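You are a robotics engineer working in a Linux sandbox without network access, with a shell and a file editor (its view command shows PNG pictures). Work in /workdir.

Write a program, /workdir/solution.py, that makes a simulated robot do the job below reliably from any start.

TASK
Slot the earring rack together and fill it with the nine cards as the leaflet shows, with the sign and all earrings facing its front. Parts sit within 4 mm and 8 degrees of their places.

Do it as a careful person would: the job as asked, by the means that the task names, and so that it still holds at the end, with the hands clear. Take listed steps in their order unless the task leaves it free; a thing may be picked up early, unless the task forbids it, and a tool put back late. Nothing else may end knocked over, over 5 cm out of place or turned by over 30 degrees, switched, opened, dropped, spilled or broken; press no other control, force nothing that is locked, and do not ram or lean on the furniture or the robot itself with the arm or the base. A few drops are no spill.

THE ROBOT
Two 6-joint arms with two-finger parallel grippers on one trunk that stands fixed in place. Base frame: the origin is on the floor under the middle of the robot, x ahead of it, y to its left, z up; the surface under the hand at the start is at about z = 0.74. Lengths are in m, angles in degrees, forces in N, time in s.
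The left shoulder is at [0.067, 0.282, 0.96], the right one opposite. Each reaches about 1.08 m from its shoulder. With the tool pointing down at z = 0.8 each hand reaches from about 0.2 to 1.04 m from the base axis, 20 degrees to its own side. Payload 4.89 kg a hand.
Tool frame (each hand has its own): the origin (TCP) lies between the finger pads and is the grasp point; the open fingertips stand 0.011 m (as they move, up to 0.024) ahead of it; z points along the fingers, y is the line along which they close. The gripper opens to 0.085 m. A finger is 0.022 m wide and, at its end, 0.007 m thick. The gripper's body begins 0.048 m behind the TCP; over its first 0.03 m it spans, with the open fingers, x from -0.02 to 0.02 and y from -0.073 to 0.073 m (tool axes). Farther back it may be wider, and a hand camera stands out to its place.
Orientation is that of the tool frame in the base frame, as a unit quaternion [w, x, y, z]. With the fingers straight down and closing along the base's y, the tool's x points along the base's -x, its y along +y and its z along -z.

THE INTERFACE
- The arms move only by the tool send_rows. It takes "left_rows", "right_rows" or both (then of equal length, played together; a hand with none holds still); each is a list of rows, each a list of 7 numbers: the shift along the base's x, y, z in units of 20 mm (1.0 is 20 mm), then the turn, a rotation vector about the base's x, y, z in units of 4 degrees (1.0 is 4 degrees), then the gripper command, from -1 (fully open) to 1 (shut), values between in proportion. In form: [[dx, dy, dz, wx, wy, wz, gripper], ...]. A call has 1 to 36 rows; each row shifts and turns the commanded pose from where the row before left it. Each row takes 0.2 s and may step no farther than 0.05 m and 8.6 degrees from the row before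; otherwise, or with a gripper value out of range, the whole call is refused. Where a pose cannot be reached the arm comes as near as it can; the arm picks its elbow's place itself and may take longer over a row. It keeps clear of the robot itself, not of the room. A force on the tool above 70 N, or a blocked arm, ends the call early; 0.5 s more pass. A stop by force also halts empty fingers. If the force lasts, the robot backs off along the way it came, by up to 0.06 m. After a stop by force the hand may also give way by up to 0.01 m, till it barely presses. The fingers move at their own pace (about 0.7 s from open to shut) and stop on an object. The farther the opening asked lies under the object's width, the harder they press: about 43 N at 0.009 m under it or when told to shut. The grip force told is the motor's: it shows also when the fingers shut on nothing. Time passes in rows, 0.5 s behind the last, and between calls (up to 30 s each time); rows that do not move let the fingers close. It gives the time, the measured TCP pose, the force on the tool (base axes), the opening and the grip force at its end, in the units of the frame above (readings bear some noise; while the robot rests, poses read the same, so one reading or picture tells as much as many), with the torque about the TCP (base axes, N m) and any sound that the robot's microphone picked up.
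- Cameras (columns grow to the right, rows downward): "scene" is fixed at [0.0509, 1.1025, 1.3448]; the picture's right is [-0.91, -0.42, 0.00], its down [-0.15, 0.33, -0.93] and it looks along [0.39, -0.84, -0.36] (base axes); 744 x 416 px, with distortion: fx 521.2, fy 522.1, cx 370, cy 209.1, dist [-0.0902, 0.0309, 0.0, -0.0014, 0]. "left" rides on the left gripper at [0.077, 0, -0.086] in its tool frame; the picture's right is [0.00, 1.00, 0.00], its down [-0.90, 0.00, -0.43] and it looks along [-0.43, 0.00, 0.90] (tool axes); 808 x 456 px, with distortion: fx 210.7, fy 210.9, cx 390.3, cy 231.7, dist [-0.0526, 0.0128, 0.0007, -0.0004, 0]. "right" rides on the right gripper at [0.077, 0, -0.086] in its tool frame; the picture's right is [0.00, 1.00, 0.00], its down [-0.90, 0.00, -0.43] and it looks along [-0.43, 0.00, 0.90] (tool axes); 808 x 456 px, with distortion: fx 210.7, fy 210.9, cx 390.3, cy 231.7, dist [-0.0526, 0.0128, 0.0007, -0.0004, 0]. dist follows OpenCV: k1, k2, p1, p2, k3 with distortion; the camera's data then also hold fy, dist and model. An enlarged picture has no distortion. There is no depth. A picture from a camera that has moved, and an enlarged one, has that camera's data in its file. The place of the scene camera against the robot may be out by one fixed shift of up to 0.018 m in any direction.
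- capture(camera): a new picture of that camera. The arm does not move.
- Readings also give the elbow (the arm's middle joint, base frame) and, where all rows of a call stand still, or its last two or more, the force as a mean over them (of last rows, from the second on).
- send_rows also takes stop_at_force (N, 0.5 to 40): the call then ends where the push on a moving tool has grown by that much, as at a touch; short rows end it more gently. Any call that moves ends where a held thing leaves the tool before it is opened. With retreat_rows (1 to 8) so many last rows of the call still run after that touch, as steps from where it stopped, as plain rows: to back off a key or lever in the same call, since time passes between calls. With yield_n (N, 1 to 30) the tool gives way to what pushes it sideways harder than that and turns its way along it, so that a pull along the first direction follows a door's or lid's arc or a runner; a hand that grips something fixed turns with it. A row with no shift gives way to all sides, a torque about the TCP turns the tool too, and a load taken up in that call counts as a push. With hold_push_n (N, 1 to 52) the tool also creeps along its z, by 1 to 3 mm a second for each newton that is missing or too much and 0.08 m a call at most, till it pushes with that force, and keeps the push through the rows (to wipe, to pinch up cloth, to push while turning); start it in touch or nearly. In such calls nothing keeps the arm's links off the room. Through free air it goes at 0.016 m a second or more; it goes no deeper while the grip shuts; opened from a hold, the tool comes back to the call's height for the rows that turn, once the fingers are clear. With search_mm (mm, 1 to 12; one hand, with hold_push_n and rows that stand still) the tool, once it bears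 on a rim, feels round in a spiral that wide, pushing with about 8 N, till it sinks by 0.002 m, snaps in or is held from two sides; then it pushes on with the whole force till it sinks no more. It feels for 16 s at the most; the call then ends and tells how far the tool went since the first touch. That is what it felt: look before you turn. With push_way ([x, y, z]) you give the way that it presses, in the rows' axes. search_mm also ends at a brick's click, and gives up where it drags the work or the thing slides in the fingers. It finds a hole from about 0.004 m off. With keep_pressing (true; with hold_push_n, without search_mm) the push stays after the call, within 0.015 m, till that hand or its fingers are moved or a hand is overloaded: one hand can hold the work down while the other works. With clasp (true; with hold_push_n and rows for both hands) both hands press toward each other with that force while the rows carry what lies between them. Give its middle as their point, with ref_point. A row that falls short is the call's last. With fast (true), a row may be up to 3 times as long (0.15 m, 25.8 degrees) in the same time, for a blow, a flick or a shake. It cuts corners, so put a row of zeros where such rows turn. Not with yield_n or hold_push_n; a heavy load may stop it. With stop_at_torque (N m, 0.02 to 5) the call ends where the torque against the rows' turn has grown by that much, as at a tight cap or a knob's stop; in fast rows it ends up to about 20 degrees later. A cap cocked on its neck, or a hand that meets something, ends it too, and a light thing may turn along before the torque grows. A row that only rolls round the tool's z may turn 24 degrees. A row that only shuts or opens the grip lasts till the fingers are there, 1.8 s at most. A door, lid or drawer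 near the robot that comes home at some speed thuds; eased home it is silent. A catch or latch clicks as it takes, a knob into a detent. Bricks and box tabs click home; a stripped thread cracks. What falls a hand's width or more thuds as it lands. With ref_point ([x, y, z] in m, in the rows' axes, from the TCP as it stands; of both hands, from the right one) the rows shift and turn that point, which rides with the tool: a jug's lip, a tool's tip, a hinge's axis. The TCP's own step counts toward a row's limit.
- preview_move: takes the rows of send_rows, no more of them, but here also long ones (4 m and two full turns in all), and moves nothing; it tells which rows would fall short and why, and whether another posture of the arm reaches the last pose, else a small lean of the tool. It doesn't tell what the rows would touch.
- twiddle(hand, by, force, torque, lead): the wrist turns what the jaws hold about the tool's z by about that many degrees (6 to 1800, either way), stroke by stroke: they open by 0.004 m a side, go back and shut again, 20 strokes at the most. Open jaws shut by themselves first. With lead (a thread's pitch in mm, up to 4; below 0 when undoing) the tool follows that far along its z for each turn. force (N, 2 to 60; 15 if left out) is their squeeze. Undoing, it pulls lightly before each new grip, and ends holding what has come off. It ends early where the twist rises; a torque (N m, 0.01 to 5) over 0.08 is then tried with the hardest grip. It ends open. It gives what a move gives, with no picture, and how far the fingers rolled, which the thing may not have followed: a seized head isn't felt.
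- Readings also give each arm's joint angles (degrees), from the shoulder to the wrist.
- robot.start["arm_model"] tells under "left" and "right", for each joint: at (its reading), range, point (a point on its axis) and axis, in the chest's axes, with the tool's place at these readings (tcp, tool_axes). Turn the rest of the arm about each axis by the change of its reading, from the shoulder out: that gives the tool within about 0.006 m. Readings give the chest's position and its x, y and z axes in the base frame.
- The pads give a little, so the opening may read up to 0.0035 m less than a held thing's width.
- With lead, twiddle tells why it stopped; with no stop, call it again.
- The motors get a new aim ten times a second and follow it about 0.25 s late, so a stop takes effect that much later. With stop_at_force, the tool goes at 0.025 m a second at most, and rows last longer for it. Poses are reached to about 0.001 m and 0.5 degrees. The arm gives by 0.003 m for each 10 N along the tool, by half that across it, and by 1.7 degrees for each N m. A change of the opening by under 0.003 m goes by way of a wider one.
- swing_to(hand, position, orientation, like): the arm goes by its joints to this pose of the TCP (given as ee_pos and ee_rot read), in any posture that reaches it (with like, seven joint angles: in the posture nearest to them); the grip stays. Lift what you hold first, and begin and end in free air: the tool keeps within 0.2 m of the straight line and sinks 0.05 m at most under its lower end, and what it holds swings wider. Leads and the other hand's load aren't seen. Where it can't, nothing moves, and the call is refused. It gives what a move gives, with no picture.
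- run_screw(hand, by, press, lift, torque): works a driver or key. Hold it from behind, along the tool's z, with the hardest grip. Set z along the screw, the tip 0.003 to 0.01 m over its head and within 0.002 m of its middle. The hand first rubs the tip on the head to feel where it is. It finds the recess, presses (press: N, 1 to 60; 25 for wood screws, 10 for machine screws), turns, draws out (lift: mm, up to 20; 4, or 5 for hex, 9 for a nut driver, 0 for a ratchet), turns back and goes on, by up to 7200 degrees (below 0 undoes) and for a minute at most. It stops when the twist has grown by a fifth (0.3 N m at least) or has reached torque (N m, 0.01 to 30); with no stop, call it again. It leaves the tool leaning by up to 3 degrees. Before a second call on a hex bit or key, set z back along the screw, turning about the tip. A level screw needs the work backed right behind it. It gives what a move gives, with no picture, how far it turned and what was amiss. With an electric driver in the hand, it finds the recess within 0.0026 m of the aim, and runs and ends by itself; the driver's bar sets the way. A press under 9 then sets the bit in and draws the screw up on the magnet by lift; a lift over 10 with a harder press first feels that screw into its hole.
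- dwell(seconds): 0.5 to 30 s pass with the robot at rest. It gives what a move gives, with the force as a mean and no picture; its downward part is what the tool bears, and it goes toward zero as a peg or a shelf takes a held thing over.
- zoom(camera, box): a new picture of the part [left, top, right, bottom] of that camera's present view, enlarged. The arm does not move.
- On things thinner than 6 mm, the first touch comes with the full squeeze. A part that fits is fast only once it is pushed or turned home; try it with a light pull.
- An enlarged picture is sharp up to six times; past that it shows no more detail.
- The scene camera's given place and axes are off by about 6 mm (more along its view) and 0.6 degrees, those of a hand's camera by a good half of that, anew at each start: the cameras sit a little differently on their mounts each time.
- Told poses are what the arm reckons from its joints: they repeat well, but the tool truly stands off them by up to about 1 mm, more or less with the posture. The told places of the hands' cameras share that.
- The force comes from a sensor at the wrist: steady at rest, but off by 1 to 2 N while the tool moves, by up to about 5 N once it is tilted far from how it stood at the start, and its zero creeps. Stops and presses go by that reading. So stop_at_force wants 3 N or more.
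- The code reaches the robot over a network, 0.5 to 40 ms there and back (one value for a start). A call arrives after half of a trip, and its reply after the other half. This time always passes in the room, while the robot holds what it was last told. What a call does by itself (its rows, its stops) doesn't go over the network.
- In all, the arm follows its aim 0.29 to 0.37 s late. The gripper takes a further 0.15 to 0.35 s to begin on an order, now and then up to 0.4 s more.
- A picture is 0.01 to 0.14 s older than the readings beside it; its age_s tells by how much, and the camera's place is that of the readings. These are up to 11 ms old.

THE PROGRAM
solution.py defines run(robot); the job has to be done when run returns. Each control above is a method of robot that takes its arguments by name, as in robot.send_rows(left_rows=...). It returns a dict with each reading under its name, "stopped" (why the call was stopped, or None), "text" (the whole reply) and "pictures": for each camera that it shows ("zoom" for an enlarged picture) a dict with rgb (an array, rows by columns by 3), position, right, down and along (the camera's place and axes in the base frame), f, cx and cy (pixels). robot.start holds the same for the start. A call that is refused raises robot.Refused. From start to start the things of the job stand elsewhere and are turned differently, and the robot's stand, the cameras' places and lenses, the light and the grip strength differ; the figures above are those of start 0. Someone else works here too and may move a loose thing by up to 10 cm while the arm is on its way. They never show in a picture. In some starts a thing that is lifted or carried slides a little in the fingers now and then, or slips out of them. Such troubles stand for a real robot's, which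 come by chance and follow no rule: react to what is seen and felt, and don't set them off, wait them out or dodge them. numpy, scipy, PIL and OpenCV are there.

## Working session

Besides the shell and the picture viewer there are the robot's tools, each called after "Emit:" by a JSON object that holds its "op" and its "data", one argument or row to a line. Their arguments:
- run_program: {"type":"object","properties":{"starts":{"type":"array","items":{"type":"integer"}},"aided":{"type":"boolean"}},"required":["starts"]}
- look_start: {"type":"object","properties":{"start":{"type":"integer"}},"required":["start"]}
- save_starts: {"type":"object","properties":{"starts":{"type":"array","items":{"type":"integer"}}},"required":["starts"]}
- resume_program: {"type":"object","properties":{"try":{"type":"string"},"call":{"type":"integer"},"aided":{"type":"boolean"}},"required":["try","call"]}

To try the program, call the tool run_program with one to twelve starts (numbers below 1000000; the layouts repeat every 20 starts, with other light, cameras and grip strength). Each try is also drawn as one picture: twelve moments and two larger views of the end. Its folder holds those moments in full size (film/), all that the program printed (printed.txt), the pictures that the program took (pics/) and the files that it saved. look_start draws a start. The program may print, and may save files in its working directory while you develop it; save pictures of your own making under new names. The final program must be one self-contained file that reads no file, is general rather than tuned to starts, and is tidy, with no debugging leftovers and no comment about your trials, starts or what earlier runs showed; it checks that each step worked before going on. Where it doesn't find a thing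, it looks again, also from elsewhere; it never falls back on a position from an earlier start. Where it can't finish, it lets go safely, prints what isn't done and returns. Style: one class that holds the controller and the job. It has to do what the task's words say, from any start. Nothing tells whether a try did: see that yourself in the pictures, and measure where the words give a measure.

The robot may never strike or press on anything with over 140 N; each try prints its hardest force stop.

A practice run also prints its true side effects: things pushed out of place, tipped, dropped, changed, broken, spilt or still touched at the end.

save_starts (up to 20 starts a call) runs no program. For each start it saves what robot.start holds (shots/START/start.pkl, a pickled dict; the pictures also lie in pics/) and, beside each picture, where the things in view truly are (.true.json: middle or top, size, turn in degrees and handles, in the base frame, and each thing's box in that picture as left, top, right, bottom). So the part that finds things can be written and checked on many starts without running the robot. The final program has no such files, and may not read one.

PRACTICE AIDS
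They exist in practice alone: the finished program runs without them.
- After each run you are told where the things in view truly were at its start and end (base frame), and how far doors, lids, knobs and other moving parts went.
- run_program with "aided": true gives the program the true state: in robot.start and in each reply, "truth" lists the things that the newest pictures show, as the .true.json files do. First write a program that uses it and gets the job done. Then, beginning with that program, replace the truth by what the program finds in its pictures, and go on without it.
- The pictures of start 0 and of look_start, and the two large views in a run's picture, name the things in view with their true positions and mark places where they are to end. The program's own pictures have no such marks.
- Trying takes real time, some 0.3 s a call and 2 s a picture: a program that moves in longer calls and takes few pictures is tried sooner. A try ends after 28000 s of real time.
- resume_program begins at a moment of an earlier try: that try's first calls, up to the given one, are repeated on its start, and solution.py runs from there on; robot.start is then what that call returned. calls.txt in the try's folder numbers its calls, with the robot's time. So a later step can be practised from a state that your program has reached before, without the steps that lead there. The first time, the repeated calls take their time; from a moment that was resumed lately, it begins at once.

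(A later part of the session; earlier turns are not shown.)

```bash
cd /workdir && cat src/p2_find.py
```

```text
    # ------------------------------------------------------------------ finding things by their colours

    def colours_at(self, views, points, screens=()):
        """The colours, against the table's, that these points show in these pictures."""
        found = []
        for view in views:
            columns, rows = np.rint(self.project(view, points[self.in_sight(view, points, screens)])[0]).astype(int).T
            found.append(view.colours[rows, columns] - self.table_colour[view.hand])
        return np.concatenate(found)

    def note_table(self, views):
        """Takes the table's colour from the cooler half of what one hand's pictures show of it."""
        hand = views[0].hand
        self.table_colour[hand] = np.zeros(3, np.float32)
        found = self.colours_at(views, grid(range(400, 900, 10), range(-400, 300, 10), [TABLE]))
        self.table_colour[hand] = np.median(found[found[:, 0] < np.percentile(found[:, 0], 70)], axis=0)

    def wall(self, views, lines):
        """Of these lines on the table, from near to far, a point of the one along which it meets a wall."""
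        shades = [self.colours_at(views, line)[:, 2] for line in lines]
        profile = np.array([np.median(shade) if len(shade) > 5 else np.nan for shade in shades])
        crease = np.nan_to_num(np.minimum(profile[:-8], profile[8:]) - profile[4:-4])
        return lines[3 + crease.argmax() if crease.max() > 0.1 else 0][0]

    def tint_images(self, view, tints):
        """How well each pixel fits each colour, and last where the hand leaves the view free."""
        free = np.isinf(self.depth_image(view, self.loads(view))).astype(np.float32)
        colours = view.colours - self.table_colour[view.hand]
        images = []
        for tint in tints:
            low, high = np.array(TINTS[tint], np.float32).T
            inside = np.minimum(colours - low, high - colours) / np.float32([0.1, 0.04, 0.3])
            images.append(np.clip(inside.min(axis=2) + 0.5, 0, 1) * free)
        return [*images, free]

    def candidates(self, views, thing, centre, radius, yaws, count):
        """The likeliest poses of a thing with all that stands in it, within a square on the table, by their colours."""
        cell, group = 4.0, self.group(thing)
        rest = shift(z=thing.pose[2, 3]) @ inv(upright(thing.pose)) @ thing.pose
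        probes = [(tint, weight / sum(other.kind == member.kind for other in group),
                   carry(rest @ inv(thing.pose) @ member.pose, points))
                  for member in group for tint, weight, points in PROBES[member.kind] if member is thing or weight > 0]
        border = int(max(np.linalg.norm(points[:, :2], axis=1).max() for _, _, points in probes) / cell) + 2
        size = 2 * int(radius / cell) + 1
        corner = np.array(centre[:2]) - cell * (size // 2)
        tints = sorted({tint for tint, _, _ in probes})
        images = [self.tint_images(view, tints) for view in views]
        maps = {}
        for z in {round(z) for _, _, points in probes for z in points[:, 2]}:
            plane = np.array([[cell, 0, corner[0] - cell * border], [0, cell, corner[1] - cell * border], [0, 0, z], [0, 0, 1]])
            total = 0
            for view, layers in zip(views, images):
                warp = np.array([[view.f, 0, view.centre[0]], [0, view.f, view.centre[1]], [0, 0, 1]]) @ (inv(self.eye(view)) @ plane)[:3]
                cells = np.arange(size + 2 * border)
                ahead = warp[2, 0] * cells + warp[2, 1] * cells[:, None] + warp[2, 2] > 30
                total += ahead * np.float32([cv2.warpPerspective(layer, warp, ahead.shape, flags=cv2.INTER_LINEAR | cv2.WARP_INVERSE_MAP)
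                                             for layer in layers])
            maps[z] = dict(zip(tints, total[:-1] / (total[-1] + 0.1)))
        best, best_yaw = np.full((size, size), -9, np.float32), np.zeros((size, size))
        for yaw in yaws:
            score = np.zeros((size, size), np.float32)
            for tint, weight, points in probes:
                for x, y, z in carry(turn(z=yaw), points):
                    column, row = border + round(x / cell), border + round(y / cell)
                    score += weight / len(points) * maps[round(z)][tint][row:row + size, column:column + size]
            best_yaw[score > best] = yaw
            best = np.maximum(best, score)
        places = corner + cell * np.dstack(np.meshgrid(np.arange(size), np.arange(size)))
        extent = np.abs(carry(rest, corners(thing.model))[:, :2]).max(axis=0)
        found = []
        while len(found) < count and best.max() > 0.4:
            peak = np.unravel_index(best.argmax(), best.shape)
            pose = shift(*places[peak]) @ turn(z=best_yaw[peak])
            found.append(pose @ rest)
            offsets = np.abs((places - places[peak]) @ pose[:2, :2])
            alike = np.abs((best_yaw - best_yaw[peak] + 90) % 180 - 90) < 20
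            best[np.all(offsets < extent + 8, axis=2) | alike & np.all(offsets < 2 * extent, axis=2)] = -9
        return found

    def search(self, views, thing, centre, radius, yaws, count=1):
        """Up to count poses for a thing: found by its colours, and borne out by its edges."""
        fits = [self.fit(views, self.group_model(thing), pose, (6, 6, 0.3, 0.05, 0.05, 3), (9, 9, 0, 0, 0, 5), frame=upright(pose))
                for pose in self.candidates(views, thing, centre, radius, yaws, count + 1)]
        return [fit.pose for fit in sorted(fits, key=lambda fit: -fit.match)[:count] if fit.match > 0.46]

    # ------------------------------------------------------------------ finding a part that may lie in any way

    def clues(self, view, screens):
        """What a picture shows besides the screens: the distances to new edges, by direction, and to covered table."""
        edges = cv2.Canny(*(np.int16(np.clip(30 * slope / view.grain, -20000, 20000)) for slope in view.slopes), 120, 220, L2gradient=True) > 0
        known = np.zeros(edges.shape, np.uint8)
        points = along_edges(joined(screens), 20000)[0]
        columns, rows = np.rint(self.project(view, points[self.in_sight(view, points, screens)])[0]).astype(int).T
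        known[rows, columns] = 1
        scale = view.f / (self.eye(view)[2, 3] - TABLE)
        depth = self.depth_image(view, screens)
        edges &= (cv2.dilate(known, np.ones((2 * int(scale) + 3,) * 2)) == 0) & (depth > 120)
        edges &= np.isinf(depth) | (depth < self.depth_image(view, [screen for screen in screens if screen[0] is MODELS["leaflet"]]))
        slope_u, slope_v = view.slopes
        doubled = np.arctan2(np.sum(-2 * slope_u * slope_v, axis=2), np.sum(slope_v ** 2 - slope_u ** 2, axis=2))
        masks = [~edges | (np.cos(doubled - 2 * np.pi * k / DIRECTIONS) < np.cos(0.6)) for k in range(DIRECTIONS)]
        masks.append(np.isinf(depth) & (self.tint_images(view, ["bare"])[0] > 0.5))
        distances = [cv2.distanceTransform(mask.astype(np.uint8), cv2.DIST_L2, 3) / scale for mask in masks]
        return SimpleNamespace(view=view, depth=depth, distances=distances, scale=scale)

    def likeness(self, clue, model, poses, slack):
        """How well a model at each of these poses lies on a picture's new edges, within slack, and off bare table."""
        near = [np.maximum(1 - distance / slack, 0) for distance in clue.distances]
        layers = [layer - cv2.blur(layer, (int(8 * slack * clue.scale) | 1,) * 2) for layer in near[:-1]] + [2 * near[-1] - 2]
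        layers, depth = (np.pad(images, ((0, 0), (1, 1), (1, 1))) for images in (np.float32(layers), clue.depth[None]))
        points, ways = along_edges(model, int(10 + 70 / slack))
        points = np.r_[points, within_boxes(model, 8)]
        view, scores = clue.view, []
        for some in np.array_split(poses, len(poses) // 4000 + 1):
            chunk = np.float32(inv(self.eye(view))[:3]) @ some
            x, y, z = chunk.transpose(1, 0, 2) @ np.float32(np.c_[points, np.ones(len(points))].T)
            dx, dy, dz = chunk[..., :3].transpose(1, 0, 2) @ np.float32(ways.T)
            x, y, count = x / np.maximum(z, 1), y / np.maximum(z, 1), len(ways)
            layer = np.full(x.shape, DIRECTIONS)
            layer[:, :count] = np.rint(np.arctan2(dy - y[:, :count] * dz, dx - x[:, :count] * dz) * (DIRECTIONS / np.pi)).astype(int) % DIRECTIONS
            columns, rows = (np.clip(np.float32(view.f) * a + np.float32(centre + 1.5), 0, size - 1).astype(int)
                             for a, centre, size in zip((x, y), view.centre, depth.shape[:0:-1]))
            evidence = layers[layer, rows, columns] * (z < depth[0, rows, columns] + slack)
            scores.append(evidence[:, :count].mean(axis=1) + evidence[:, count:].mean(axis=1))
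        return np.concatenate(scores)

    def hunt(self, views, part, centre, radius, guesses):
        """The likeliest poses of a part round a place, with their scores: many are drawn by lot, the good ones improved."""
        lot, count = self.lot, 400000
        clues = [self.clues(view, self.obstacles(part)) for view in views]
        pivot, half = shift(*middle(part.model)), extent(part.model)
        model = joined([(part.model, inv(pivot))])
        poses = np.tile(np.eye(4, dtype=np.float32), (count, 1, 1))
        for chunk in np.split(poses, 20):
            leans = np.c_[lot.uniform(-180, 180, len(chunk)), np.maximum(lot.uniform(-50, 90, len(chunk)), 0)]
            chunk[:, :3, :3] = Rotation.from_euler("ZX", leans, degrees=True).as_matrix() @ lot.choice(CUBE_TURNS, len(chunk))[:, :3, :3]
        poses[:, :2, 3] = centre[:2] + lot.uniform(-radius, radius, (count, 2))
        poses[:, 2, 3] = TABLE + np.abs(poses[:, 2, :3]) @ half + lot.choice([4, 4, 24, 110], count) * lot.uniform(0, 1, count)
        poses[:200] = lot.choice(guesses, 200) @ pivot
        levers = np.sqrt(np.sum(half ** 2) - half ** 2)
        for slack, kept, tries in ((10, count, 1), (8, 8000, 16), (6, 3000, 30), (4.5, 1000, 60), (3.5, 400, 80), (2.5, 200, 120), (2, 100, 150)):
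            steps = np.tile(np.eye(4, dtype=np.float32), (tries, 1, 1))
            spread = slack * np.linspace(0, 1, tries)[:, None] * lot.normal(size=(tries, 6))
            steps[:, :3, 3], steps[:, :3, :3] = 0.7 * spread[:, :3], Rotation.from_rotvec(spread[:, 3:] / levers).as_matrix()
            trials = (poses[:kept, None] @ steps).reshape(-1, 4, 4)
            trials[:, 2, 3] = np.maximum(trials[:, 2, 3], TABLE - 2 + np.abs(trials[:, 2, :3]) @ half)
            scores = sum(self.likeness(clue, model, trials, slack) for clue in clues).reshape(-1, tries) / len(views)
            order = np.argsort(-scores.max(axis=1))
            poses, scores = trials[order * tries + scores.argmax(axis=1)[order]], scores.max(axis=1)[order]
        apart = [k for k in range(len(poses)) if np.all(np.linalg.norm(poses[:k, :3, 3] - poses[k, :3, 3], axis=1) > 3)]
        return [(to_pose(to_six(poses[k])) @ inv(pivot), scores[k]) for k in apart[:6]]

    def facing(self, views, part, pose):
        """From 1 if the colours of a part's front show where this pose puts them to -1 if not; 0 if they are hidden."""
        found = self.colours_at(views, carry(pose, KINDS[part.kind].marks), [(part.model, pose), *self.obstacles(part)])
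        return np.sum(np.sign(np.abs(found[:, 1] - found[:, 0] / 7) - 0.13)) / max(len(found), 10)

    def best_turn(self, views, part, pose, former, trust):
        """Of the ways to turn a part over within its outline, the fit that its edges, its colours and its former pose bear out best."""
        pivot, half = shift(*middle(part.model)), extent(part.model)
        turns = [pose @ pivot @ way @ inv(pivot) for way in CUBE_TURNS if np.allclose(np.abs(way[:3, :3]) @ half, half, atol=1)]
        fits = [self.fit(views, part.model, turned, (1, 1, 1, 2, 2, 2), None, self.obstacles(part), pose @ pivot) for turned in turns]
        most = max(fit.samples for fit in fits) + 1
        merits = [(fit.match - 0.4) * fit.samples / most + 0.3 * self.facing(views, part, fit.pose)
                  + trust * np.sum(fit.pose[:3, :3] * former[:3, :3]) for fit in fits]
        self.note("TURNS", np.array(merits), np.array([fit.match for fit in fits]))
        return fits[int(np.argmax(merits))]
```

```bash
cd /workdir && cat src/p3_stock.py
```

```text
    # ------------------------------------------------------------------ what is on the table

    def add(self, kind, pose, host=None):
        thing = SimpleNamespace(kind=kind, name=kind, model=MODELS[kind], pose=pose, host=host,
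                                grasp=None, held=None, origin=None, seat=None, astray=False, sure=True, trail=[])
        self.things.append(thing)
        return thing

    def group(self, thing):
        """A thing with all that stands in it."""
        return [thing, *(other for other in self.things if other.host is thing)]

    def group_model(self, thing):
        return joined([(member.model, inv(thing.pose) @ member.pose) for member in self.group(thing)])

    def shift_group(self, thing, pose):
        motion = pose @ inv(thing.pose)
        for member in self.group(thing):
            member.pose = motion @ member.pose

    def loads(self, view):
        """What the hands hold in this picture, as pairs of a model and its pose."""
        return [(part.model, view.tools[hand] @ part.held) for hand, part in self.load.items() if part is not None]

    def refit(self, views, thing, spread, search=None):
        """Brings the pose of a thing, and of all that stands in it, up to date; tells whether it was seen."""
        screens = self.obstacles(*self.group(thing)) + self.loads(views[0])
        fit = self.fit(views, self.group_model(thing), thing.pose, spread, search, screens, shift(*thing.pose[:3, 3]))
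        if fit.match > 0.45:
            self.shift_group(thing, fit.pose)
        return fit.match > 0.45

    def survey(self, stations):
        """Pictures from well above the table, by each hand from its own side."""
        views = []
        for hand, side in SIDE.items():
            for x, y, yaw, tilt in stations:
                self.travel(hand, pointing(x, side * y, 1080, side * yaw, tilt))
                views.append(self.picture(hand))
            self.park(hand)
        return views

    @staticmethod
    def looking(target, yaw, tilt, distance):
        """The pose of a hand whose camera looks at a point from this side and this far."""
        pose = pointing(0, 0, 0, yaw, tilt)
        return shift(*(target - distance * (pose @ turn(y=-19))[:3, 2] - (pose @ CAMERA)[:3, 3])) @ pose

    def vantage(self, hand, target, yaw, tilt, distance):
        """Brings the hand's camera to look at a point from this side, or tells that it cannot."""
        for scale in (1.0, 1.15, 1.3, 1.5):
            goal = self.looking(target, yaw, tilt, scale * distance)
            if self.reaches(hand, goal) and self.room(hand, [goal], self.outline(hand), self.scenery()) > 20:
                return self.make_way(hand, goal)
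        return False

    def views_round(self, target, radius):
        """Pictures of a place from above and from all sides, by the nearer hand or else by the other."""
        views = []
        for hand in sorted(SIDE, key=lambda hand: -SIDE[hand] * target[1]):
            for yaw, tilt in ((0, 15), (-90, 15), (0, -19), (0, -50), (90, -50), (90, 15), (45, 15), (-45, 15)):
                if len(views) < 5 and self.vantage(hand, target, SIDE[hand] * yaw, tilt, 190 + radius):
                    views.append(self.picture(hand, target + radius * grid((-1, 1), (-1, 1), (-0.3, 0.3))))
        if not views:
            raise Setback("no hand can look at the place")
        for thing in self.things:
            if thing.host is None and not thing.astray and thing.kind != "leaflet":
                self.refit(views, thing, (3, 3, 0.7, 0.1, 0.1, 1.5), (5, 5, 0, 0, 0, 2))
        return views

    def take_stock(self):
        """Finds everything on the table, looking from more places as long as something is missing."""
        views = self.survey([(540, 250, 0, 0), (780, 250, 0, 5), (650, 100, 90, 0)])
        for hand in SIDE:
            self.note_table([view for view in views if view.hand == hand])
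        ahead = self.wall(views, [grid([x], range(0, 400, 10), [TABLE]) for x in range(930, 1300, 5)])[0]
        right = self.wall(views, [grid(range(350, 720, 10), [y], [TABLE]) for y in range(-545, -850, -5)])[1]
        self.corner = corner_shape(ahead, right)
        missing = {}
        for kind, (count, height, part, places) in STOCK.items():
            missing[kind] = [self.add(kind, shift(z=TABLE + height)) for _ in range(count)]
            for place in places:
                self.add(part, shift(z=TABLE + height) @ shift(*place), missing[kind][0])
        for stations in ([], [(430, 120, 0, 0), (660, 60, 0, 10)], [(620, 330, -60, 0), (760, 150, 50, 5)]):
            views += self.survey(stations) if missing else []
            for kind, things in list(missing.items()):
                yaws = range(0, 360 if kind in ("panel holder", "leaflet") else 180, 3)
                poses = self.search(views, things[0], (700, -30), 520, yaws, len(things))
                if len(poses) == len(things):
                    for thing, pose in zip(missing.pop(kind), poses):
                        self.shift_group(thing, pose)
        if missing:
            raise Setback("not found: " + ", ".join(missing))
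        self.base = self.things[0]
        self.base.pose = self.front_first(views, self.base.pose)
        for hand in SIDE:
            self.calibrate(hand)
        for thing in self.things:
            if thing.host is None and thing.kind not in ("base", "leaflet"):
                self.refit(views, thing, (6, 6, 0.3, 0.05, 0.05, 3), (6, 6, 0, 0, 0, 3))
        self.read_sign()
        self.read_cards()

    def find_again(self, hand, thing):
        """Looks from above, and from more and more sides, for a thing that has been moved."""
        views, centre, yaw = [], thing.pose[:3, 3], heading(thing.pose)
        others = [other for other in self.things if other is not thing and other.kind == thing.kind and other.host is None]
        for swing in (0, 60, -60, 120, -120):
            if not self.vantage(hand, centre, swing - SIDE[hand] * 15, 0 if swing else 10, 400):
                continue
            views.append(self.picture(hand, centre + rectangle(230, 230, 0)))
            poses = self.search(views, thing, centre, 140, yaw + np.arange(-60, 61, 3), 1 + len(others))
            poses = [pose for pose in poses if all(np.linalg.norm((pose - other.pose)[:3, 3]) > 20 for other in others)]
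            if poses:
                return self.shift_group(thing, min(poses, key=lambda pose: np.linalg.norm(pose[:3, 3] - centre)))
        raise Setback("the %s was not found again" % thing.name)

    def locate(self, part, seats):
        """Finds a part that has gone astray: back in its holder, in a seat, or in wider and wider circles round where it was lost."""
        pivot, screens = shift(*middle(part.model)), self.obstacles(part)
        holder, home = part.origin
        rests = [holder.pose @ home] * (holder is not part) + [self.base.pose @ seat for seat in seats]
        centre, size = np.r_[(part.pose @ pivot)[:2, 3], TABLE + 35], np.linalg.norm(extent(part.model))
        for radius in (75, 150, 260):
            views = self.views_round(centre, radius + 0.7 * size)
            found = [(score, self.fit(views, part.model, pose, (3, 3, 3, 4, 4, 4), None, screens, pose @ pivot))
                     for pose, score in self.hunt(views, part, centre, radius, [part.pose, *rests])]
            found += [(0.35, self.fit(views, part.model, pose, (1, 1, 2, 3, 2, 1), None, screens, pose))
                      for pose in rests if part.kind != "card" or self.facing(views, part, pose) > 0.3]
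            score, fit = max(found, key=lambda pair: pair[0] + pair[1].match)
            self.note("HUNT", part.name, [(round(float(a), 2), round(float(b.match), 2), (b.pose @ pivot)[:3, 3].round()) for a, b in sorted(found, key=lambda p: -p[0] - p[1].match)[:3]])
            if score > 0.12 and fit.match > 0.55 and score + fit.match > 0.9:
                break
        else:
            raise Setback("the %s was not found again" % part.name)
        part.pose, part.astray = self.best_turn(views, part, fit.pose, part.pose, 0.002).pose, False
        self.settle(views, part)
        part.sure = part.pose[2, 2] > 0.97 and (part.kind != "card" or self.facing(views, part, part.pose) > 0.3)
        part.host = holder if holder is not part and np.linalg.norm((part.pose - holder.pose @ home)[:3, 3]) < 12 and part.sure else None
        self.note("LOCATE", part.name, (part.pose @ pivot)[:3, 3], "y", part.pose[:3, 1], "z", part.pose[:3, 2], part.sure, part.host is not None)

    def settle(self, views, part):
        """Makes the pose of a part that lies flat on the table or on a holder exactly level."""
        pivot = shift(*middle(part.model))
        up = max(part.pose[:3, :3].T * np.sign(part.pose[2, :3])[:, None], key=lambda axis: axis[2])
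        level = shift(*(part.pose @ pivot)[:3, 3]) @ turn(*np.degrees(np.cross(up, [0, 0, 1])))
        level = level @ shift(*-(part.pose @ pivot)[:3, 3]) @ part.pose
        height = min(carry(level, corners(part.model))[:, 2].min() - TABLE - np.array([0, 16]), key=abs)
        if up[2] > np.cos(np.radians(min(6, 150 / extent(part.model).max()))) and abs(height) < 3.5:
            part.pose = shift(z=-height) @ level
            self.refit(views, part, (3, 3, 0.01, 0.01, 0.01, 3))

    def front_first(self, views, pose):
        """The base's pose, turned so that its brass plate lies at the front."""
        strip = grid(range(-24, 25, 4), [-72], [12])
        plain = np.median(self.colours_at(views, carry(pose, strip + [0, 40, 0])), axis=0)
        poses = [pose, pose @ turn(z=180)]
        contrasts = [np.linalg.norm((self.colours_at(views, carry(p, np.r_[strip - [0, 2, 0], strip + [0, 2, 0]])) - plain)
                                    * [1, 3, 1], axis=1).mean() for p in poses]
        return poses[int(np.argmax(contrasts))]

    def calibrate(self, hand):
        """Finds how the hand's camera sits on its mount, from pictures of the base taken from several sides."""
        for _ in range(3):
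            views = []
            for yaw, tilt in ((0, 0), (0, -25), (90, -25), (90, 5), (-90, 5), (-90, -25), (0, 25), (45, 10), (-45, 10)):
                if len(views) < 6 and self.vantage(hand, self.base.pose[:3, 3], SIDE[hand] * yaw, tilt, 320):
                    views.append(self.picture(hand, carry(self.base.pose, corners(BASE)), 12))
            agreeing = [self.solve_mount(hand, views, search) for search in ((11, 11, 14, 0, 0, 0), (4, 4, 4, 0, 0, 0), None)]
            if agreeing[-1] >= max(len(views) - 1, 4):
                return
            self.find_again(hand, self.base)
        raise Setback("the camera of the %s hand could not be calibrated" % hand)

    def solve_mount(self, hand, views, search):
        """Sets the camera's mount and the base's pose so that these pictures agree; tells how many of them do."""
        sightings = []
        for view in views:
            fit = self.fit([view], BASE, self.base.pose, (8, 8, 8, 1, 1, 3), search, self.obstacles(self.base))
            scatter = 4 * np.linalg.inv(fit.information + 1e-3 * np.eye(6)) + np.diag([0.4] * 3 + [0.04] * 3) ** 2
            if fit.match > 0.5:
                sightings.append((view.told, inv(self.eye(view)) @ fit.pose, np.linalg.cholesky(np.linalg.inv(scatter)).T))

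        def base_at(x):
            return shift(x[6], x[7], TABLE + 6 + x[8]) @ turn(z=x[9])

        def residuals(x):
            misses = [weight @ to_six(inv(told @ to_pose(x[:6]) @ seen) @ base_at(x)) for told, seen, weight in sightings]
            return np.concatenate([x[:3] / 5, x[3:6] / 0.35, x[8:9], *misses])

        if len(sightings) < 3:
            return 0
        start = np.r_[to_six(self.mount[hand]), self.base.pose[:2, 3], 0, heading(self.base.pose)]
        solution = least_squares(residuals, start, loss="soft_l1", f_scale=1.5)
        self.mount[hand], self.base.pose = to_pose(solution.x[:6]), base_at(solution.x)
        return int(np.sum(np.abs(solution.fun[7:]).reshape(-1, 6).max(axis=1) < 4))

    def face_view(self, thing, tilt, distance):
        """A picture of a holder with its parts from the side nearer to the robot, which becomes its front."""
        if thing.pose[:2, 1] @ thing.pose[:2, 3] < 0:
            for member in self.group(thing):
                member.pose = member.pose @ turn(z=180)
        for swing in (0, 20, -20):
            for hand in sorted(SIDE, key=lambda hand: -SIDE[hand] * thing.pose[1, 3]):
                if self.vantage(hand, thing.pose[:3, 3] + [0, 0, 30], heading(thing.pose) + 90 + swing, tilt, distance):
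                    view = self.picture(hand, carry(thing.pose, corners(self.group_model(thing))))
                    if self.refit([view], thing, (4, 4, 0.3, 0.05, 0.05, 2), (6, 6, 0, 0, 0, 3)):
                        return view
                    self.find_again(hand, thing)
                    break
        raise Setback("the %s could not be seen" % thing.name)

    def read_sign(self):
        """Tells the sign's green front from its plain back."""
        sign = next(thing for thing in self.things if thing.kind == "sign")
        view = self.face_view(sign.host, 25, 260)
        face = self.colours_at([view], carry(sign.pose, grid(range(-88, 89, 8), [-2], (20, 30, 40))))
        if np.median(face[:, 0] - 2 * face[:, 1]) > 0.1:
            sign.pose = sign.pose @ turn(z=180)

    def read_cards(self):
        """Tells the cards' colours, and on which side their earrings hang."""
        cards = [thing for thing in self.things if thing.kind == "card"]
        view = self.face_view(cards[0].host, 14, 240)
        plain = []
        for card in cards:
            plain.append(np.median(self.colours_at([view], carry(card.pose, grid(range(-18, 19, 3), [-1], (52, 55, 58)))), axis=0))
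            drops = self.colours_at([view], carry(card.pose, grid((-11, -10, -9, 9, 10, 11), [-4], range(24, 32))))
            if np.percentile(np.linalg.norm((drops - plain[-1]) * [1, 2, 0], axis=1), 70) < 0.4:
                card.pose = card.pose @ turn(z=180)
            card.pose = card.pose @ SAG
        self.refit([view], cards[0].host, (3, 3, 0.3, 0.05, 0.05, 1), (3, 3, 0, 0, 0, 0))
        order = sorted(range(9), key=lambda k: plain[k][2] + plain[k][0])
        order[3:] = sorted(order[3:], key=lambda k: plain[k][0])
        for rank, k in enumerate(order):
            cards[k].name = ("black", "white", "brown")[rank // 3] + " card"
```

```bash
cd /workdir && sed -n 1,300p src/p4_job.py
```

```text
    # ------------------------------------------------------------------ taking a part

    @staticmethod
    def backed(pose, length):
        """A tool pose drawn back and up in the plane between its fingers."""
        return shift(*(length * unit([0, 0, 1] - pose[2, 1] * pose[:3, 1]))) @ pose

    def fits_hand(self, hand, pose, opening, rise, scenery):
        """Whether the hand has room at this pose, and on the way up from it."""
        poses = [self.backed(pose, length) for length in np.linspace(0, rise, 5)]
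        return all(self.reaches(hand, pose) for pose in poses) and self.room(hand, poses, hand_shape(opening), scenery) > 2.5

    def strain(self, hand, pose):
        """How unhandy a pose is: far on the other arm's side, at a stretch, or with the wrist wound up."""
        span = self.posture(hand, pose[:3, 3], pose[:3, 2]).span
        return max(-SIDE[hand] * pose[1, 3], 0) / 40 + max(span - 770, 0) / 12 + max(abs(self.roll(hand, pose)) - 140, 0) / 10

    def distrust(self, hand, grasp):
        """A cost for what has already gone wrong with this hand and this grasp."""
        return sum(3 + 12 * (tried is grasp) for side, tried in self.failed if side == hand)

    def can_take(self, hand, part, grasp):
        """Whether a hand can get to a part, and round it with its fingertips just clear of what the part rests on."""
        pose, lift = stance(part.pose) @ grasp.pose, KINDS[part.kind].lift
        return (self.fits_hand(hand, shift(z=2.5) @ pose, grasp.opening, lift, self.scenery(part))
                and self.route(hand, self.parking(hand), self.backed(pose, lift), hand_shape(grasp.opening), self.scenery()))

    def fits_seat(self, hand, part, grip, width, seat):
        """Whether a hand that holds a part at this pose has room to put it into this seat from above."""
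        return grip[2, 2] < -0.5 and abs(grip[2, 1]) < 0.1 and self.fits_hand(
            hand, self.base.pose @ seat @ grip, width + RELEASE, KINDS[part.kind].depth + HOVER, self.scenery(part))

    def can_deliver(self, hand, part, grip, width, seat, start):
        """Whether a hand that holds a part at this pose can bring it from start to its seat, and get away."""
        scenery = self.scenery(part)
        hover = shift(z=KINDS[part.kind].depth + HOVER) @ self.base.pose @ seat @ grip
        laden = joined([(hand_shape(width), shift()), (part.model, inv(grip))])
        filled = joined([(scenery, shift()), (part.model, self.base.pose @ seat)])
        return (self.fits_seat(hand, part, grip, width, seat) and self.route(hand, start, hover, laden, scenery)
                and self.route(hand, hover, self.parking(hand), hand_shape(width + RELEASE), filled))

    def plan(self, parts, seats):
        """The handiest way for one hand to bring one of these parts to one of these seats: hand, part and grasp."""
        kind = KINDS[parts[0].kind]
        options = []
        for hand, part, grasp, seat in itertools.product(SIDE, parts, kind.grasps, seats):
            strains = (self.strain(hand, shift(z=kind.lift) @ pose @ grasp.pose) for pose in (stance(part.pose), self.base.pose @ seat))
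            options.append((grasp.cost + sum(strains) + self.distrust(hand, grasp), hand, part, grasp, seat))
        for _, hand, part, grasp, seat in sorted(options, key=lambda option: option[0]):
            lifted = shift(z=kind.lift) @ stance(part.pose) @ grasp.pose
            if (lifted[2, 2] < -0.5 and gap(joined([(hand_shape(50), grasp.pose)]), part.model) > 3
                    and self.fits_seat(hand, part, grasp.pose, grasp.width, seat) and self.can_take(hand, part, grasp)
                    and self.can_deliver(hand, part, grasp.pose, grasp.width, seat, lifted)):
                return hand, part, grasp
        return None

    def plan_pinch(self, part):
        """The handiest way to get hold of a part in any way at all: hand, part and grasp."""
        options = []
        for hand, grasp in itertools.product(SIDE, KINDS[part.kind].pinches):
            pose = part.pose @ grasp.pose
            if pose[2, 2] < -0.55 and self.distrust(hand, grasp) < 6:
                options.append((grasp.cost + 10 * pose[2, 2] + self.strain(hand, pose) + self.distrust(hand, grasp), hand, grasp))
        return next(((hand, part, grasp) for _, hand, grasp in sorted(options, key=lambda option: option[0])
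                     if self.can_take(hand, part, grasp)), None)

    def grip(self, hand, part, grasp):
        """Shuts the fingers on a part, and takes it for the hand's load if they hold it."""
        self.set_jaws(hand, grasp.shut)
        if not self.holds(hand, grasp) or self.opening(hand) > grasp.width + 7:
            self.set_jaws(hand, grasp.opening)
            return False
        slip = to_six(inv(self.tool(hand)) @ stance(part.pose) @ grasp.pose) * [1, 0, 1, 0, 1, 0]
        part.grasp, part.held, part.host = grasp, to_pose(slip) @ inv(grasp.pose), None
        self.load[hand], self.load[OTHER[hand]] = part, None
        return True

    def pick(self, hand, part, grasp):
        lift, holder = KINDS[part.kind].lift, part.host or part
        self.jaws[hand] = grasp.opening
        self.travel(hand, self.backed(stance(part.pose) @ grasp.pose, lift))
        view = self.picture(hand, carry(holder.pose, corners(self.group_model(holder))))
        if not self.refit([view], holder, (3, 3, 0.7, 0.1, 0.1, 1.5), (5, 5, 0, 0, 0, 2)) and holder.origin is None:
            self.find_again(hand, holder)
            raise Setback("the %s was not where it had been" % part.name)
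        part.origin = part.origin or (holder, inv(holder.pose) @ part.pose)
        aim = self.corrected(hand, stance(part.pose) @ grasp.pose)
        arrived = self.move(hand, self.backed(aim, lift - 6), aim, speed=7, rest=1, stop_at_force=7)
        arrived = arrived or np.linalg.norm((self.tool(hand) - aim)[:3, 3]) < 2.5
        if arrived and self.grip(hand, part, grasp):
            ways = [shift(z=lift) @ self.aim[hand], self.backed(self.aim[hand], lift)]
            rooms = [self.room(hand, self.between(hand, self.aim[hand], way, 8)[2:], self.outline(hand), self.scenery()) for way in ways]
            if self.move(hand, ways[int(np.argmax(rooms))], speed=12, rest=0, stop_at_force=14):
                return
            self.let_go(hand, self.tool(hand) @ part.held)
        else:
            self.go(hand, self.backed(aim, lift), speed=15)
        self.failed.append((hand, grasp))
        part.host, part.astray = None, True
        raise Setback("the %s could not be taken" % part.name)

    def let_go(self, hand, pose):
        """Opens the fingers round the held part, which now rests at this pose, and draws them up."""
        part, self.load[hand] = self.load[hand], None
        part.pose = pose
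        self.set_jaws(hand, part.grasp.width + RELEASE)
        self.go(hand, self.backed(self.aim[hand], KINDS[part.kind].depth + HOVER), speed=15)

    # ------------------------------------------------------------------ parts that lie where no hand gets hold of them

    @staticmethod
    def tipped(card, side, angle):
        """The pose of a card that lay face down, tipped over its earring towards one side, then over its edge."""
        over_earring, over_edge = shift(16 * side, -5.1), shift(22.5 * side, -0.7)
        return (card @ over_earring @ turn(z=-side * min(angle, SEESAW)) @ inv(over_earring)
                @ over_edge @ turn(z=-side * max(angle - SEESAW, 0)) @ inv(over_edge))

    def plan_tipping(self, card):
        """For a card that lies face down: the hand that presses one edge down, its poses, and the other's grasp."""
        scenery, shut, options = self.scenery(card), hand_shape(0), []
        for hand, side in itertools.product(SIDE, (1, -1)):
            other, pinchers = OTHER[hand], []
            for grasp in KINDS["card"].edge_pinches:
                goal = self.tipped(card.pose, side, RAISED) @ grasp.pose
                way = [goal, goal @ shift(z=-40), goal @ shift(z=-STAND_OFF), self.withdrawn(goal)]
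                if (grasp.pose[0, 2] * side > 0 and self.distrust(other, grasp) < 15
                        and self.room(other, way, hand_shape(grasp.opening), scenery) > 2.5):
                    pinchers.append((grasp, self.swept(other, way, hand_shape(grasp.opening))))
            stages = [self.tipped(card.pose, side, angle) for angle in np.linspace(0, SEESAW, 4)]
            for presser in PRESSERS if pinchers else ():
                tool = turn(z=heading(card.pose) + 90 - 90 * side) @ presser
                corner = min(FINGERTIPS, key=lambda point: carry(tool, point) @ stages[-1][:3, 1])
                presses = [shift(*carry(stage, [19.3 * side, 0.7, 32])) @ tool @ shift(*-corner) for stage in stages]
                way = [presses[0], shift(z=30) @ presses[0], self.withdrawn(presses[-1])]
                if self.room(hand, way, shut, scenery) > 2.5:
                    space = self.swept(hand, way, shut)
                    options += [(clearance + self.lot.uniform(0, 10) - self.strain(hand, presses[0]),
                                 SimpleNamespace(hand=hand, side=side, presses=presses, grasp=grasp))
                                for grasp, pincher in pinchers if (clearance := min(gap(space, pincher), 10)) > 4]
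        return max(options, key=lambda option: option[0])[1] if options else None

    @staticmethod
    def withdrawn(pose):
        return shift(z=30) @ pose @ shift(z=-45)

    def tip_up(self, card, tipping):
        """Presses a face-down card's edge to the table with one hand and takes the rising edge with the other."""
        hand, other, side, grasp, lying = tipping.hand, OTHER[tipping.hand], tipping.side, tipping.grasp, card.pose
        self.jaws[hand], self.jaws[other] = 0, grasp.opening
        self.failed.append((other, grasp))
        self.travel(other, self.tipped(lying, side, RAISED) @ grasp.pose @ shift(z=-STAND_OFF))
        if not self.pass_by(hand, shift(z=30) @ tipping.presses[0]):
            raise Setback("the %s hand has no free way" % hand)
        points = carry(lying, middle(CARD) + grid(*[(-40, 40)] * 3))
        self.refit([self.picture(hand, points)], card, (2, 2, 0.01, 0.01, 0.01, 1), (4, 4, 0, 0, 0, 2))
        presses = [self.corrected(hand, card.pose @ inv(lying) @ press) for press in tipping.presses]
        card.pose, card.astray, edge = self.tipped(card.pose, side, SEESAW), True, shift(22.5 * side, -0.7, 32)
        self.go(hand, shift(z=4) @ presses[0], speed=8)
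        self.move(hand, *presses, shift(z=-5) @ presses[-1], speed=1.2, stop_at_force=3.5)
        fit = self.fit_warily([self.picture(other, points), self.picture(hand, points)], CARD, card.pose, (2, 2, 2, 2, 2, 5),
                              ((5, 5, 0, 0, 0, 12),), self.obstacles(card), card.pose @ edge)
        self.note("TIPPED", fit.match, fit.moved)
        if fit.match > 0.5 and abs(fit.moved[5]) < 7:
            card.pose = fit.pose @ edge @ turn(z=-side * (RAISED - SEESAW) - fit.moved[5]) @ inv(edge)
            goal = self.corrected(other, card.pose @ grasp.pose)
            self.go(other, goal @ shift(z=-35), speed=15)
            card.astray = not (self.move(other, goal, speed=6, stop_at_force=5) and self.grip(other, card, grasp))
        for arm in (hand, other):
            self.go(arm, self.withdrawn(self.aim[arm]), speed=15)
        if card.astray:
            raise Setback("the %s could not be taken by its raised edge" % card.name)
        self.failed.pop()

    def openness(self, part, places):
        """How far these places on the table lie from all other things, as far as both hands work well there."""
        outlines = along_edges(joined(self.obstacles(part)), 1500)[0][:, :2]
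        distances = np.linalg.norm(places[:, None, :2] - outlines, axis=2).min(axis=1)
        stretch = np.max([np.linalg.norm((places - shoulder)[:, :2], axis=1) for shoulder in SHOULDER.values()], axis=0)
        return np.minimum(distances, 130) - 0.6 * np.maximum(stretch - 660, 0) - 5 * np.maximum(400 - places[:, 0], 0)

    def pushes(self, part):
        """Straight pushes towards free table and away from where a part has lain, the best first: a hand, where it starts, and its step."""
        centre, others = carry(part.pose, middle(part.model)), joined(self.obstacles(part))
        points = carry(part.pose, corners(part.model))
        steps = np.array([carry(turn(z=bearing), [length, 0, 0]) for bearing in range(0, 360, 15) for length in (25, 55, 90, 130)])
        merits = self.openness(part, centre + steps) - 0.1 * np.linalg.norm(steps, axis=1) + self.lot.uniform(0, 20, len(steps))
        for place in part.trail:
            merits -= 0.4 * np.maximum(120 - np.linalg.norm(centre + steps - place, axis=1), 0)
        options = []
        for step, merit in zip(steps, merits):
            moved = joined([(part.model, shift(*(share * step + [0, 0, 3])) @ part.pose) for share in np.linspace(0.2, 1, 7)])
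            if gap(moved, others) > -1:
                behind = centre + (((points - centre) @ unit(step)).min() - 15) * unit(step)
                for hand, (cost, pusher), height in itertools.product(SIDE, PUSHERS, SKIMS):
                    tips = carry(pusher, FINGERTIPS)
                    low = tips[tips[:, 2] < tips[:, 2].min() + 0.1].mean(axis=0)
                    start = shift(*behind[:2], TABLE + height) @ turn(z=np.degrees(np.arctan2(step[1], step[0]))) @ shift(*-low) @ pusher
                    options.append((cost + height - merit + 3 * self.strain(hand, start), hand, start, step + 8 * unit(step)))
        return [option[1:] for option in sorted(options, key=lambda option: option[0])]

    def nudge(self, part):
        """Pushes a part towards free table with the shut fingertips."""
        scenery, lying, shut = self.scenery(part), joined([(part.model, part.pose)]), hand_shape(0)
        for hand, start, step in self.pushes(part):
            path = [shift(*(share * step)) @ start for share in np.linspace(0, 1, 9)]
            descent = [shift(z=height) @ start for height in (45, 30, 15, 1.5)]
            if (self.room(hand, descent[-1:], shut, scenery) > 2.5 and self.room(hand, descent, shut, lying) > 1.5
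                    and self.room(hand, [shift(z=1.5) @ pose for pose in path], shut, lying) < 0
                    and self.room(hand, [shift(z=rise) @ pose for pose in path for rise in (1.5, 45)], shut, scenery) > 2.5
                    and self.route(hand, self.parking(hand), descent[0], shut, self.scenery())):
                break
        else:
            raise Setback("no hand gets at the %s" % part.name)
        self.note("NUDGE", hand, carry(start, [0, 0, 24]), step, "z", start[:3, 2], "y", start[:3, 1])
        self.jaws[hand], self.failed = 0, []
        part.trail.append(carry(part.pose, middle(part.model)))
        self.travel(hand, descent[0])
        start, part.astray = self.corrected(hand, start), True
        self.move(hand, start, speed=7, rest=0, stop_at_force=4)
        if self.tool(hand)[2, 3] < start[2, 3] + 3:
            down = self.aim[hand]
            self.move(hand, shift(*step) @ down, speed=8, rest=0, stop_at_force=5)
            part.pose = shift(*(self.aim[hand] - down)[:3, 3]) @ part.pose
        self.go(hand, shift(*(-3 * unit(step) + [0, 0, 45])) @ self.aim[hand], speed=15)

    # ------------------------------------------------------------------ from one hand to the other

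    def meet(self, hand, stations, opening, stand_off):
        """Brings the idle hand before one of these poses in the frame of the other's load; tells which, if any."""
        part, other, count = self.load[hand], OTHER[hand], 30000
        tools = np.tile(np.eye(4), (count, 1, 1))
        tools[:, :3, :3] = Rotation.from_quat(self.lot.normal(size=(count, 4))).as_matrix()
        tools[:, :3, 3] = self.lot.uniform((400, -250, 860), (720, 250, 1100), (count, 3))
        chosen = self.lot.integers(len(stations), size=count)
        seconds = tools @ part.held @ np.array([pose for _, pose in stations])[chosen]
        costs = (np.array([cost for cost, _ in stations])[chosen] / 2 + tools[:, 2, 3] / 100
                 + 3 * (np.linalg.norm(tools[:, :2, 3] - self.base.pose[:2, 3], axis=1) < 170))
        for side, poses in ((hand, tools), (other, seconds)):
            costs += 8 * (1 + poses[:, 2, 2]) ** 2 + 3 * SIDE[side] * poses[:, 1, 2] - poses[:, 0, 2]
        scenery, self.jaws[other] = self.scenery(), opening

        def roomy(k):
            ways = {side: [poses[k], poses[k] @ shift(z=-stand_off)] for side, poses in ((hand, tools), (other, seconds))}
            return (all(self.reaches(side, pose) for side in SIDE for pose in ways[side])
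                    and all(self.room(side, ways[side], self.outline(side), scenery) > 25 for side in SIDE)
                    and all(self.room(side, ways[side], shape([], []), self.swept(rest, ways[rest], self.outline(rest))) > 25
                            for side, rest in OTHER.items()))

        order = sorted(np.argsort(costs)[:1500], key=lambda k: costs[k] + self.strain(hand, tools[k]) + self.strain(other, seconds[k]))
        for k in itertools.islice(filter(roomy, order), 4):
            if self.make_way(hand, tools[k]) and self.pass_by(other, seconds[k] @ shift(z=-stand_off)):
                return chosen[k]
        return None

    def examine(self, hand):
        """Shows the held part to the other hand's camera, to see how it sits in the fingers and which way round."""
        part, other = self.load[hand], OTHER[hand]
        pivot, size = shift(*middle(part.model)), np.linalg.norm(extent(part.model))
        centre = (part.held @ pivot)[:3, 3]
        sides = [side for side in (1, -1) if side * part.held[1, 1] < 0.5]
        stations = [(abs(slant) / 15, inv(part.held) @ shift(*centre) @ turn(x=-90 * side + slant) @ self.looking(np.zeros(3), yaw, -19, 210 + size))
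                    for side in sides for slant in (-25, 0, 25) for yaw in range(0, 360, 30)]
        if self.meet(hand, stations, self.jaws[other], 0) is None:
            raise Setback("the %s could not be shown to the other hand" % part.name)
        tool = self.tool(hand)
        views = [self.picture(side, carry(tool, centre + grid(*[(-size, size)] * 3))) for side in (other, hand)]
        fit = self.fit_warily(views, part.model, tool @ part.held, (4, 1, 5, 1.5, 6, 1.5),
                              ((5, 0, 8, 0, 8, 0), (12, 0, 18, 0, 25, 0)), self.obstacles(), tool @ shift(z=18))
        self.note("EXAMINE", part.name, round(fit.match, 2), fit.moved)
        fit = self.best_turn(views, part, fit.pose, fit.pose, 0.03)
        if fit.match < 0.5:
            raise Setback("the %s was not made out in the fingers" % part.name)
        part.held = inv(tool) @ fit.pose
        part.sure = part.kind != "card" or self.facing(views, part, fit.pose) > 0.3
        if not part.sure:
            raise Setback("the front of the %s was not seen" % part.name)

    def hand_over(self, hand, seats):
        """Passes the held part to the other hand, if possible in a grasp that can put it into one of these seats."""
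        part, other = self.load[hand], OTHER[hand]
        kind, giver = KINDS[part.kind], joined([(hand_shape(part.grasp.width + RELEASE), inv(part.held))])
        free = [grasp for grasp in kind.grasps + kind.pinches if not grasp.shut
                and gap(joined([(hand_shape(grasp.opening), grasp.pose @ shift(z=-length)) for length in (0, 30)]), giver) > 2]
        handy = [grasp for grasp in kind.grasps if any(grasp is some for some in free)
                 and any(self.fits_seat(other, part, grasp.pose, grasp.width, seat) for seat in seats)]
        for options in filter(None, (handy, free)):
            k = self.meet(hand, [(grasp.cost + self.distrust(other, grasp), grasp.pose) for grasp in options], options[0].opening, STAND_OFF)
            if k is not None:
                break
        else:
            raise Setback("the %s cannot be passed to the other hand" % part.name)
        grasp, tool = options[k], self.tool(hand)
        self.jaws[other] = grasp.opening
        self.go(other, tool @ part.held @ grasp.pose @ shift(z=-45), speed=20)
        view = self.picture(other, carry(tool @ part.held, corners(part.model)), 14)
        fit = self.fit_warily([view], part.model, tool @ part.held, (1, 2, 1, 1, 0.5, 1), ((3, 5, 0, 0, 0, 3),), self.obstacles(),
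                              tool @ part.held @ grasp.pose @ shift(z=18))
        self.note("HANDOVER", other, round(fit.match, 2), fit.moved, "grasp", to_six(grasp.pose), "tools", tool[:3, 2:].T, self.tool(other)[:3, 2])
        part.sure = fit.match > 0.5
        part.pose = fit.pose if part.sure else tool @ part.held
```

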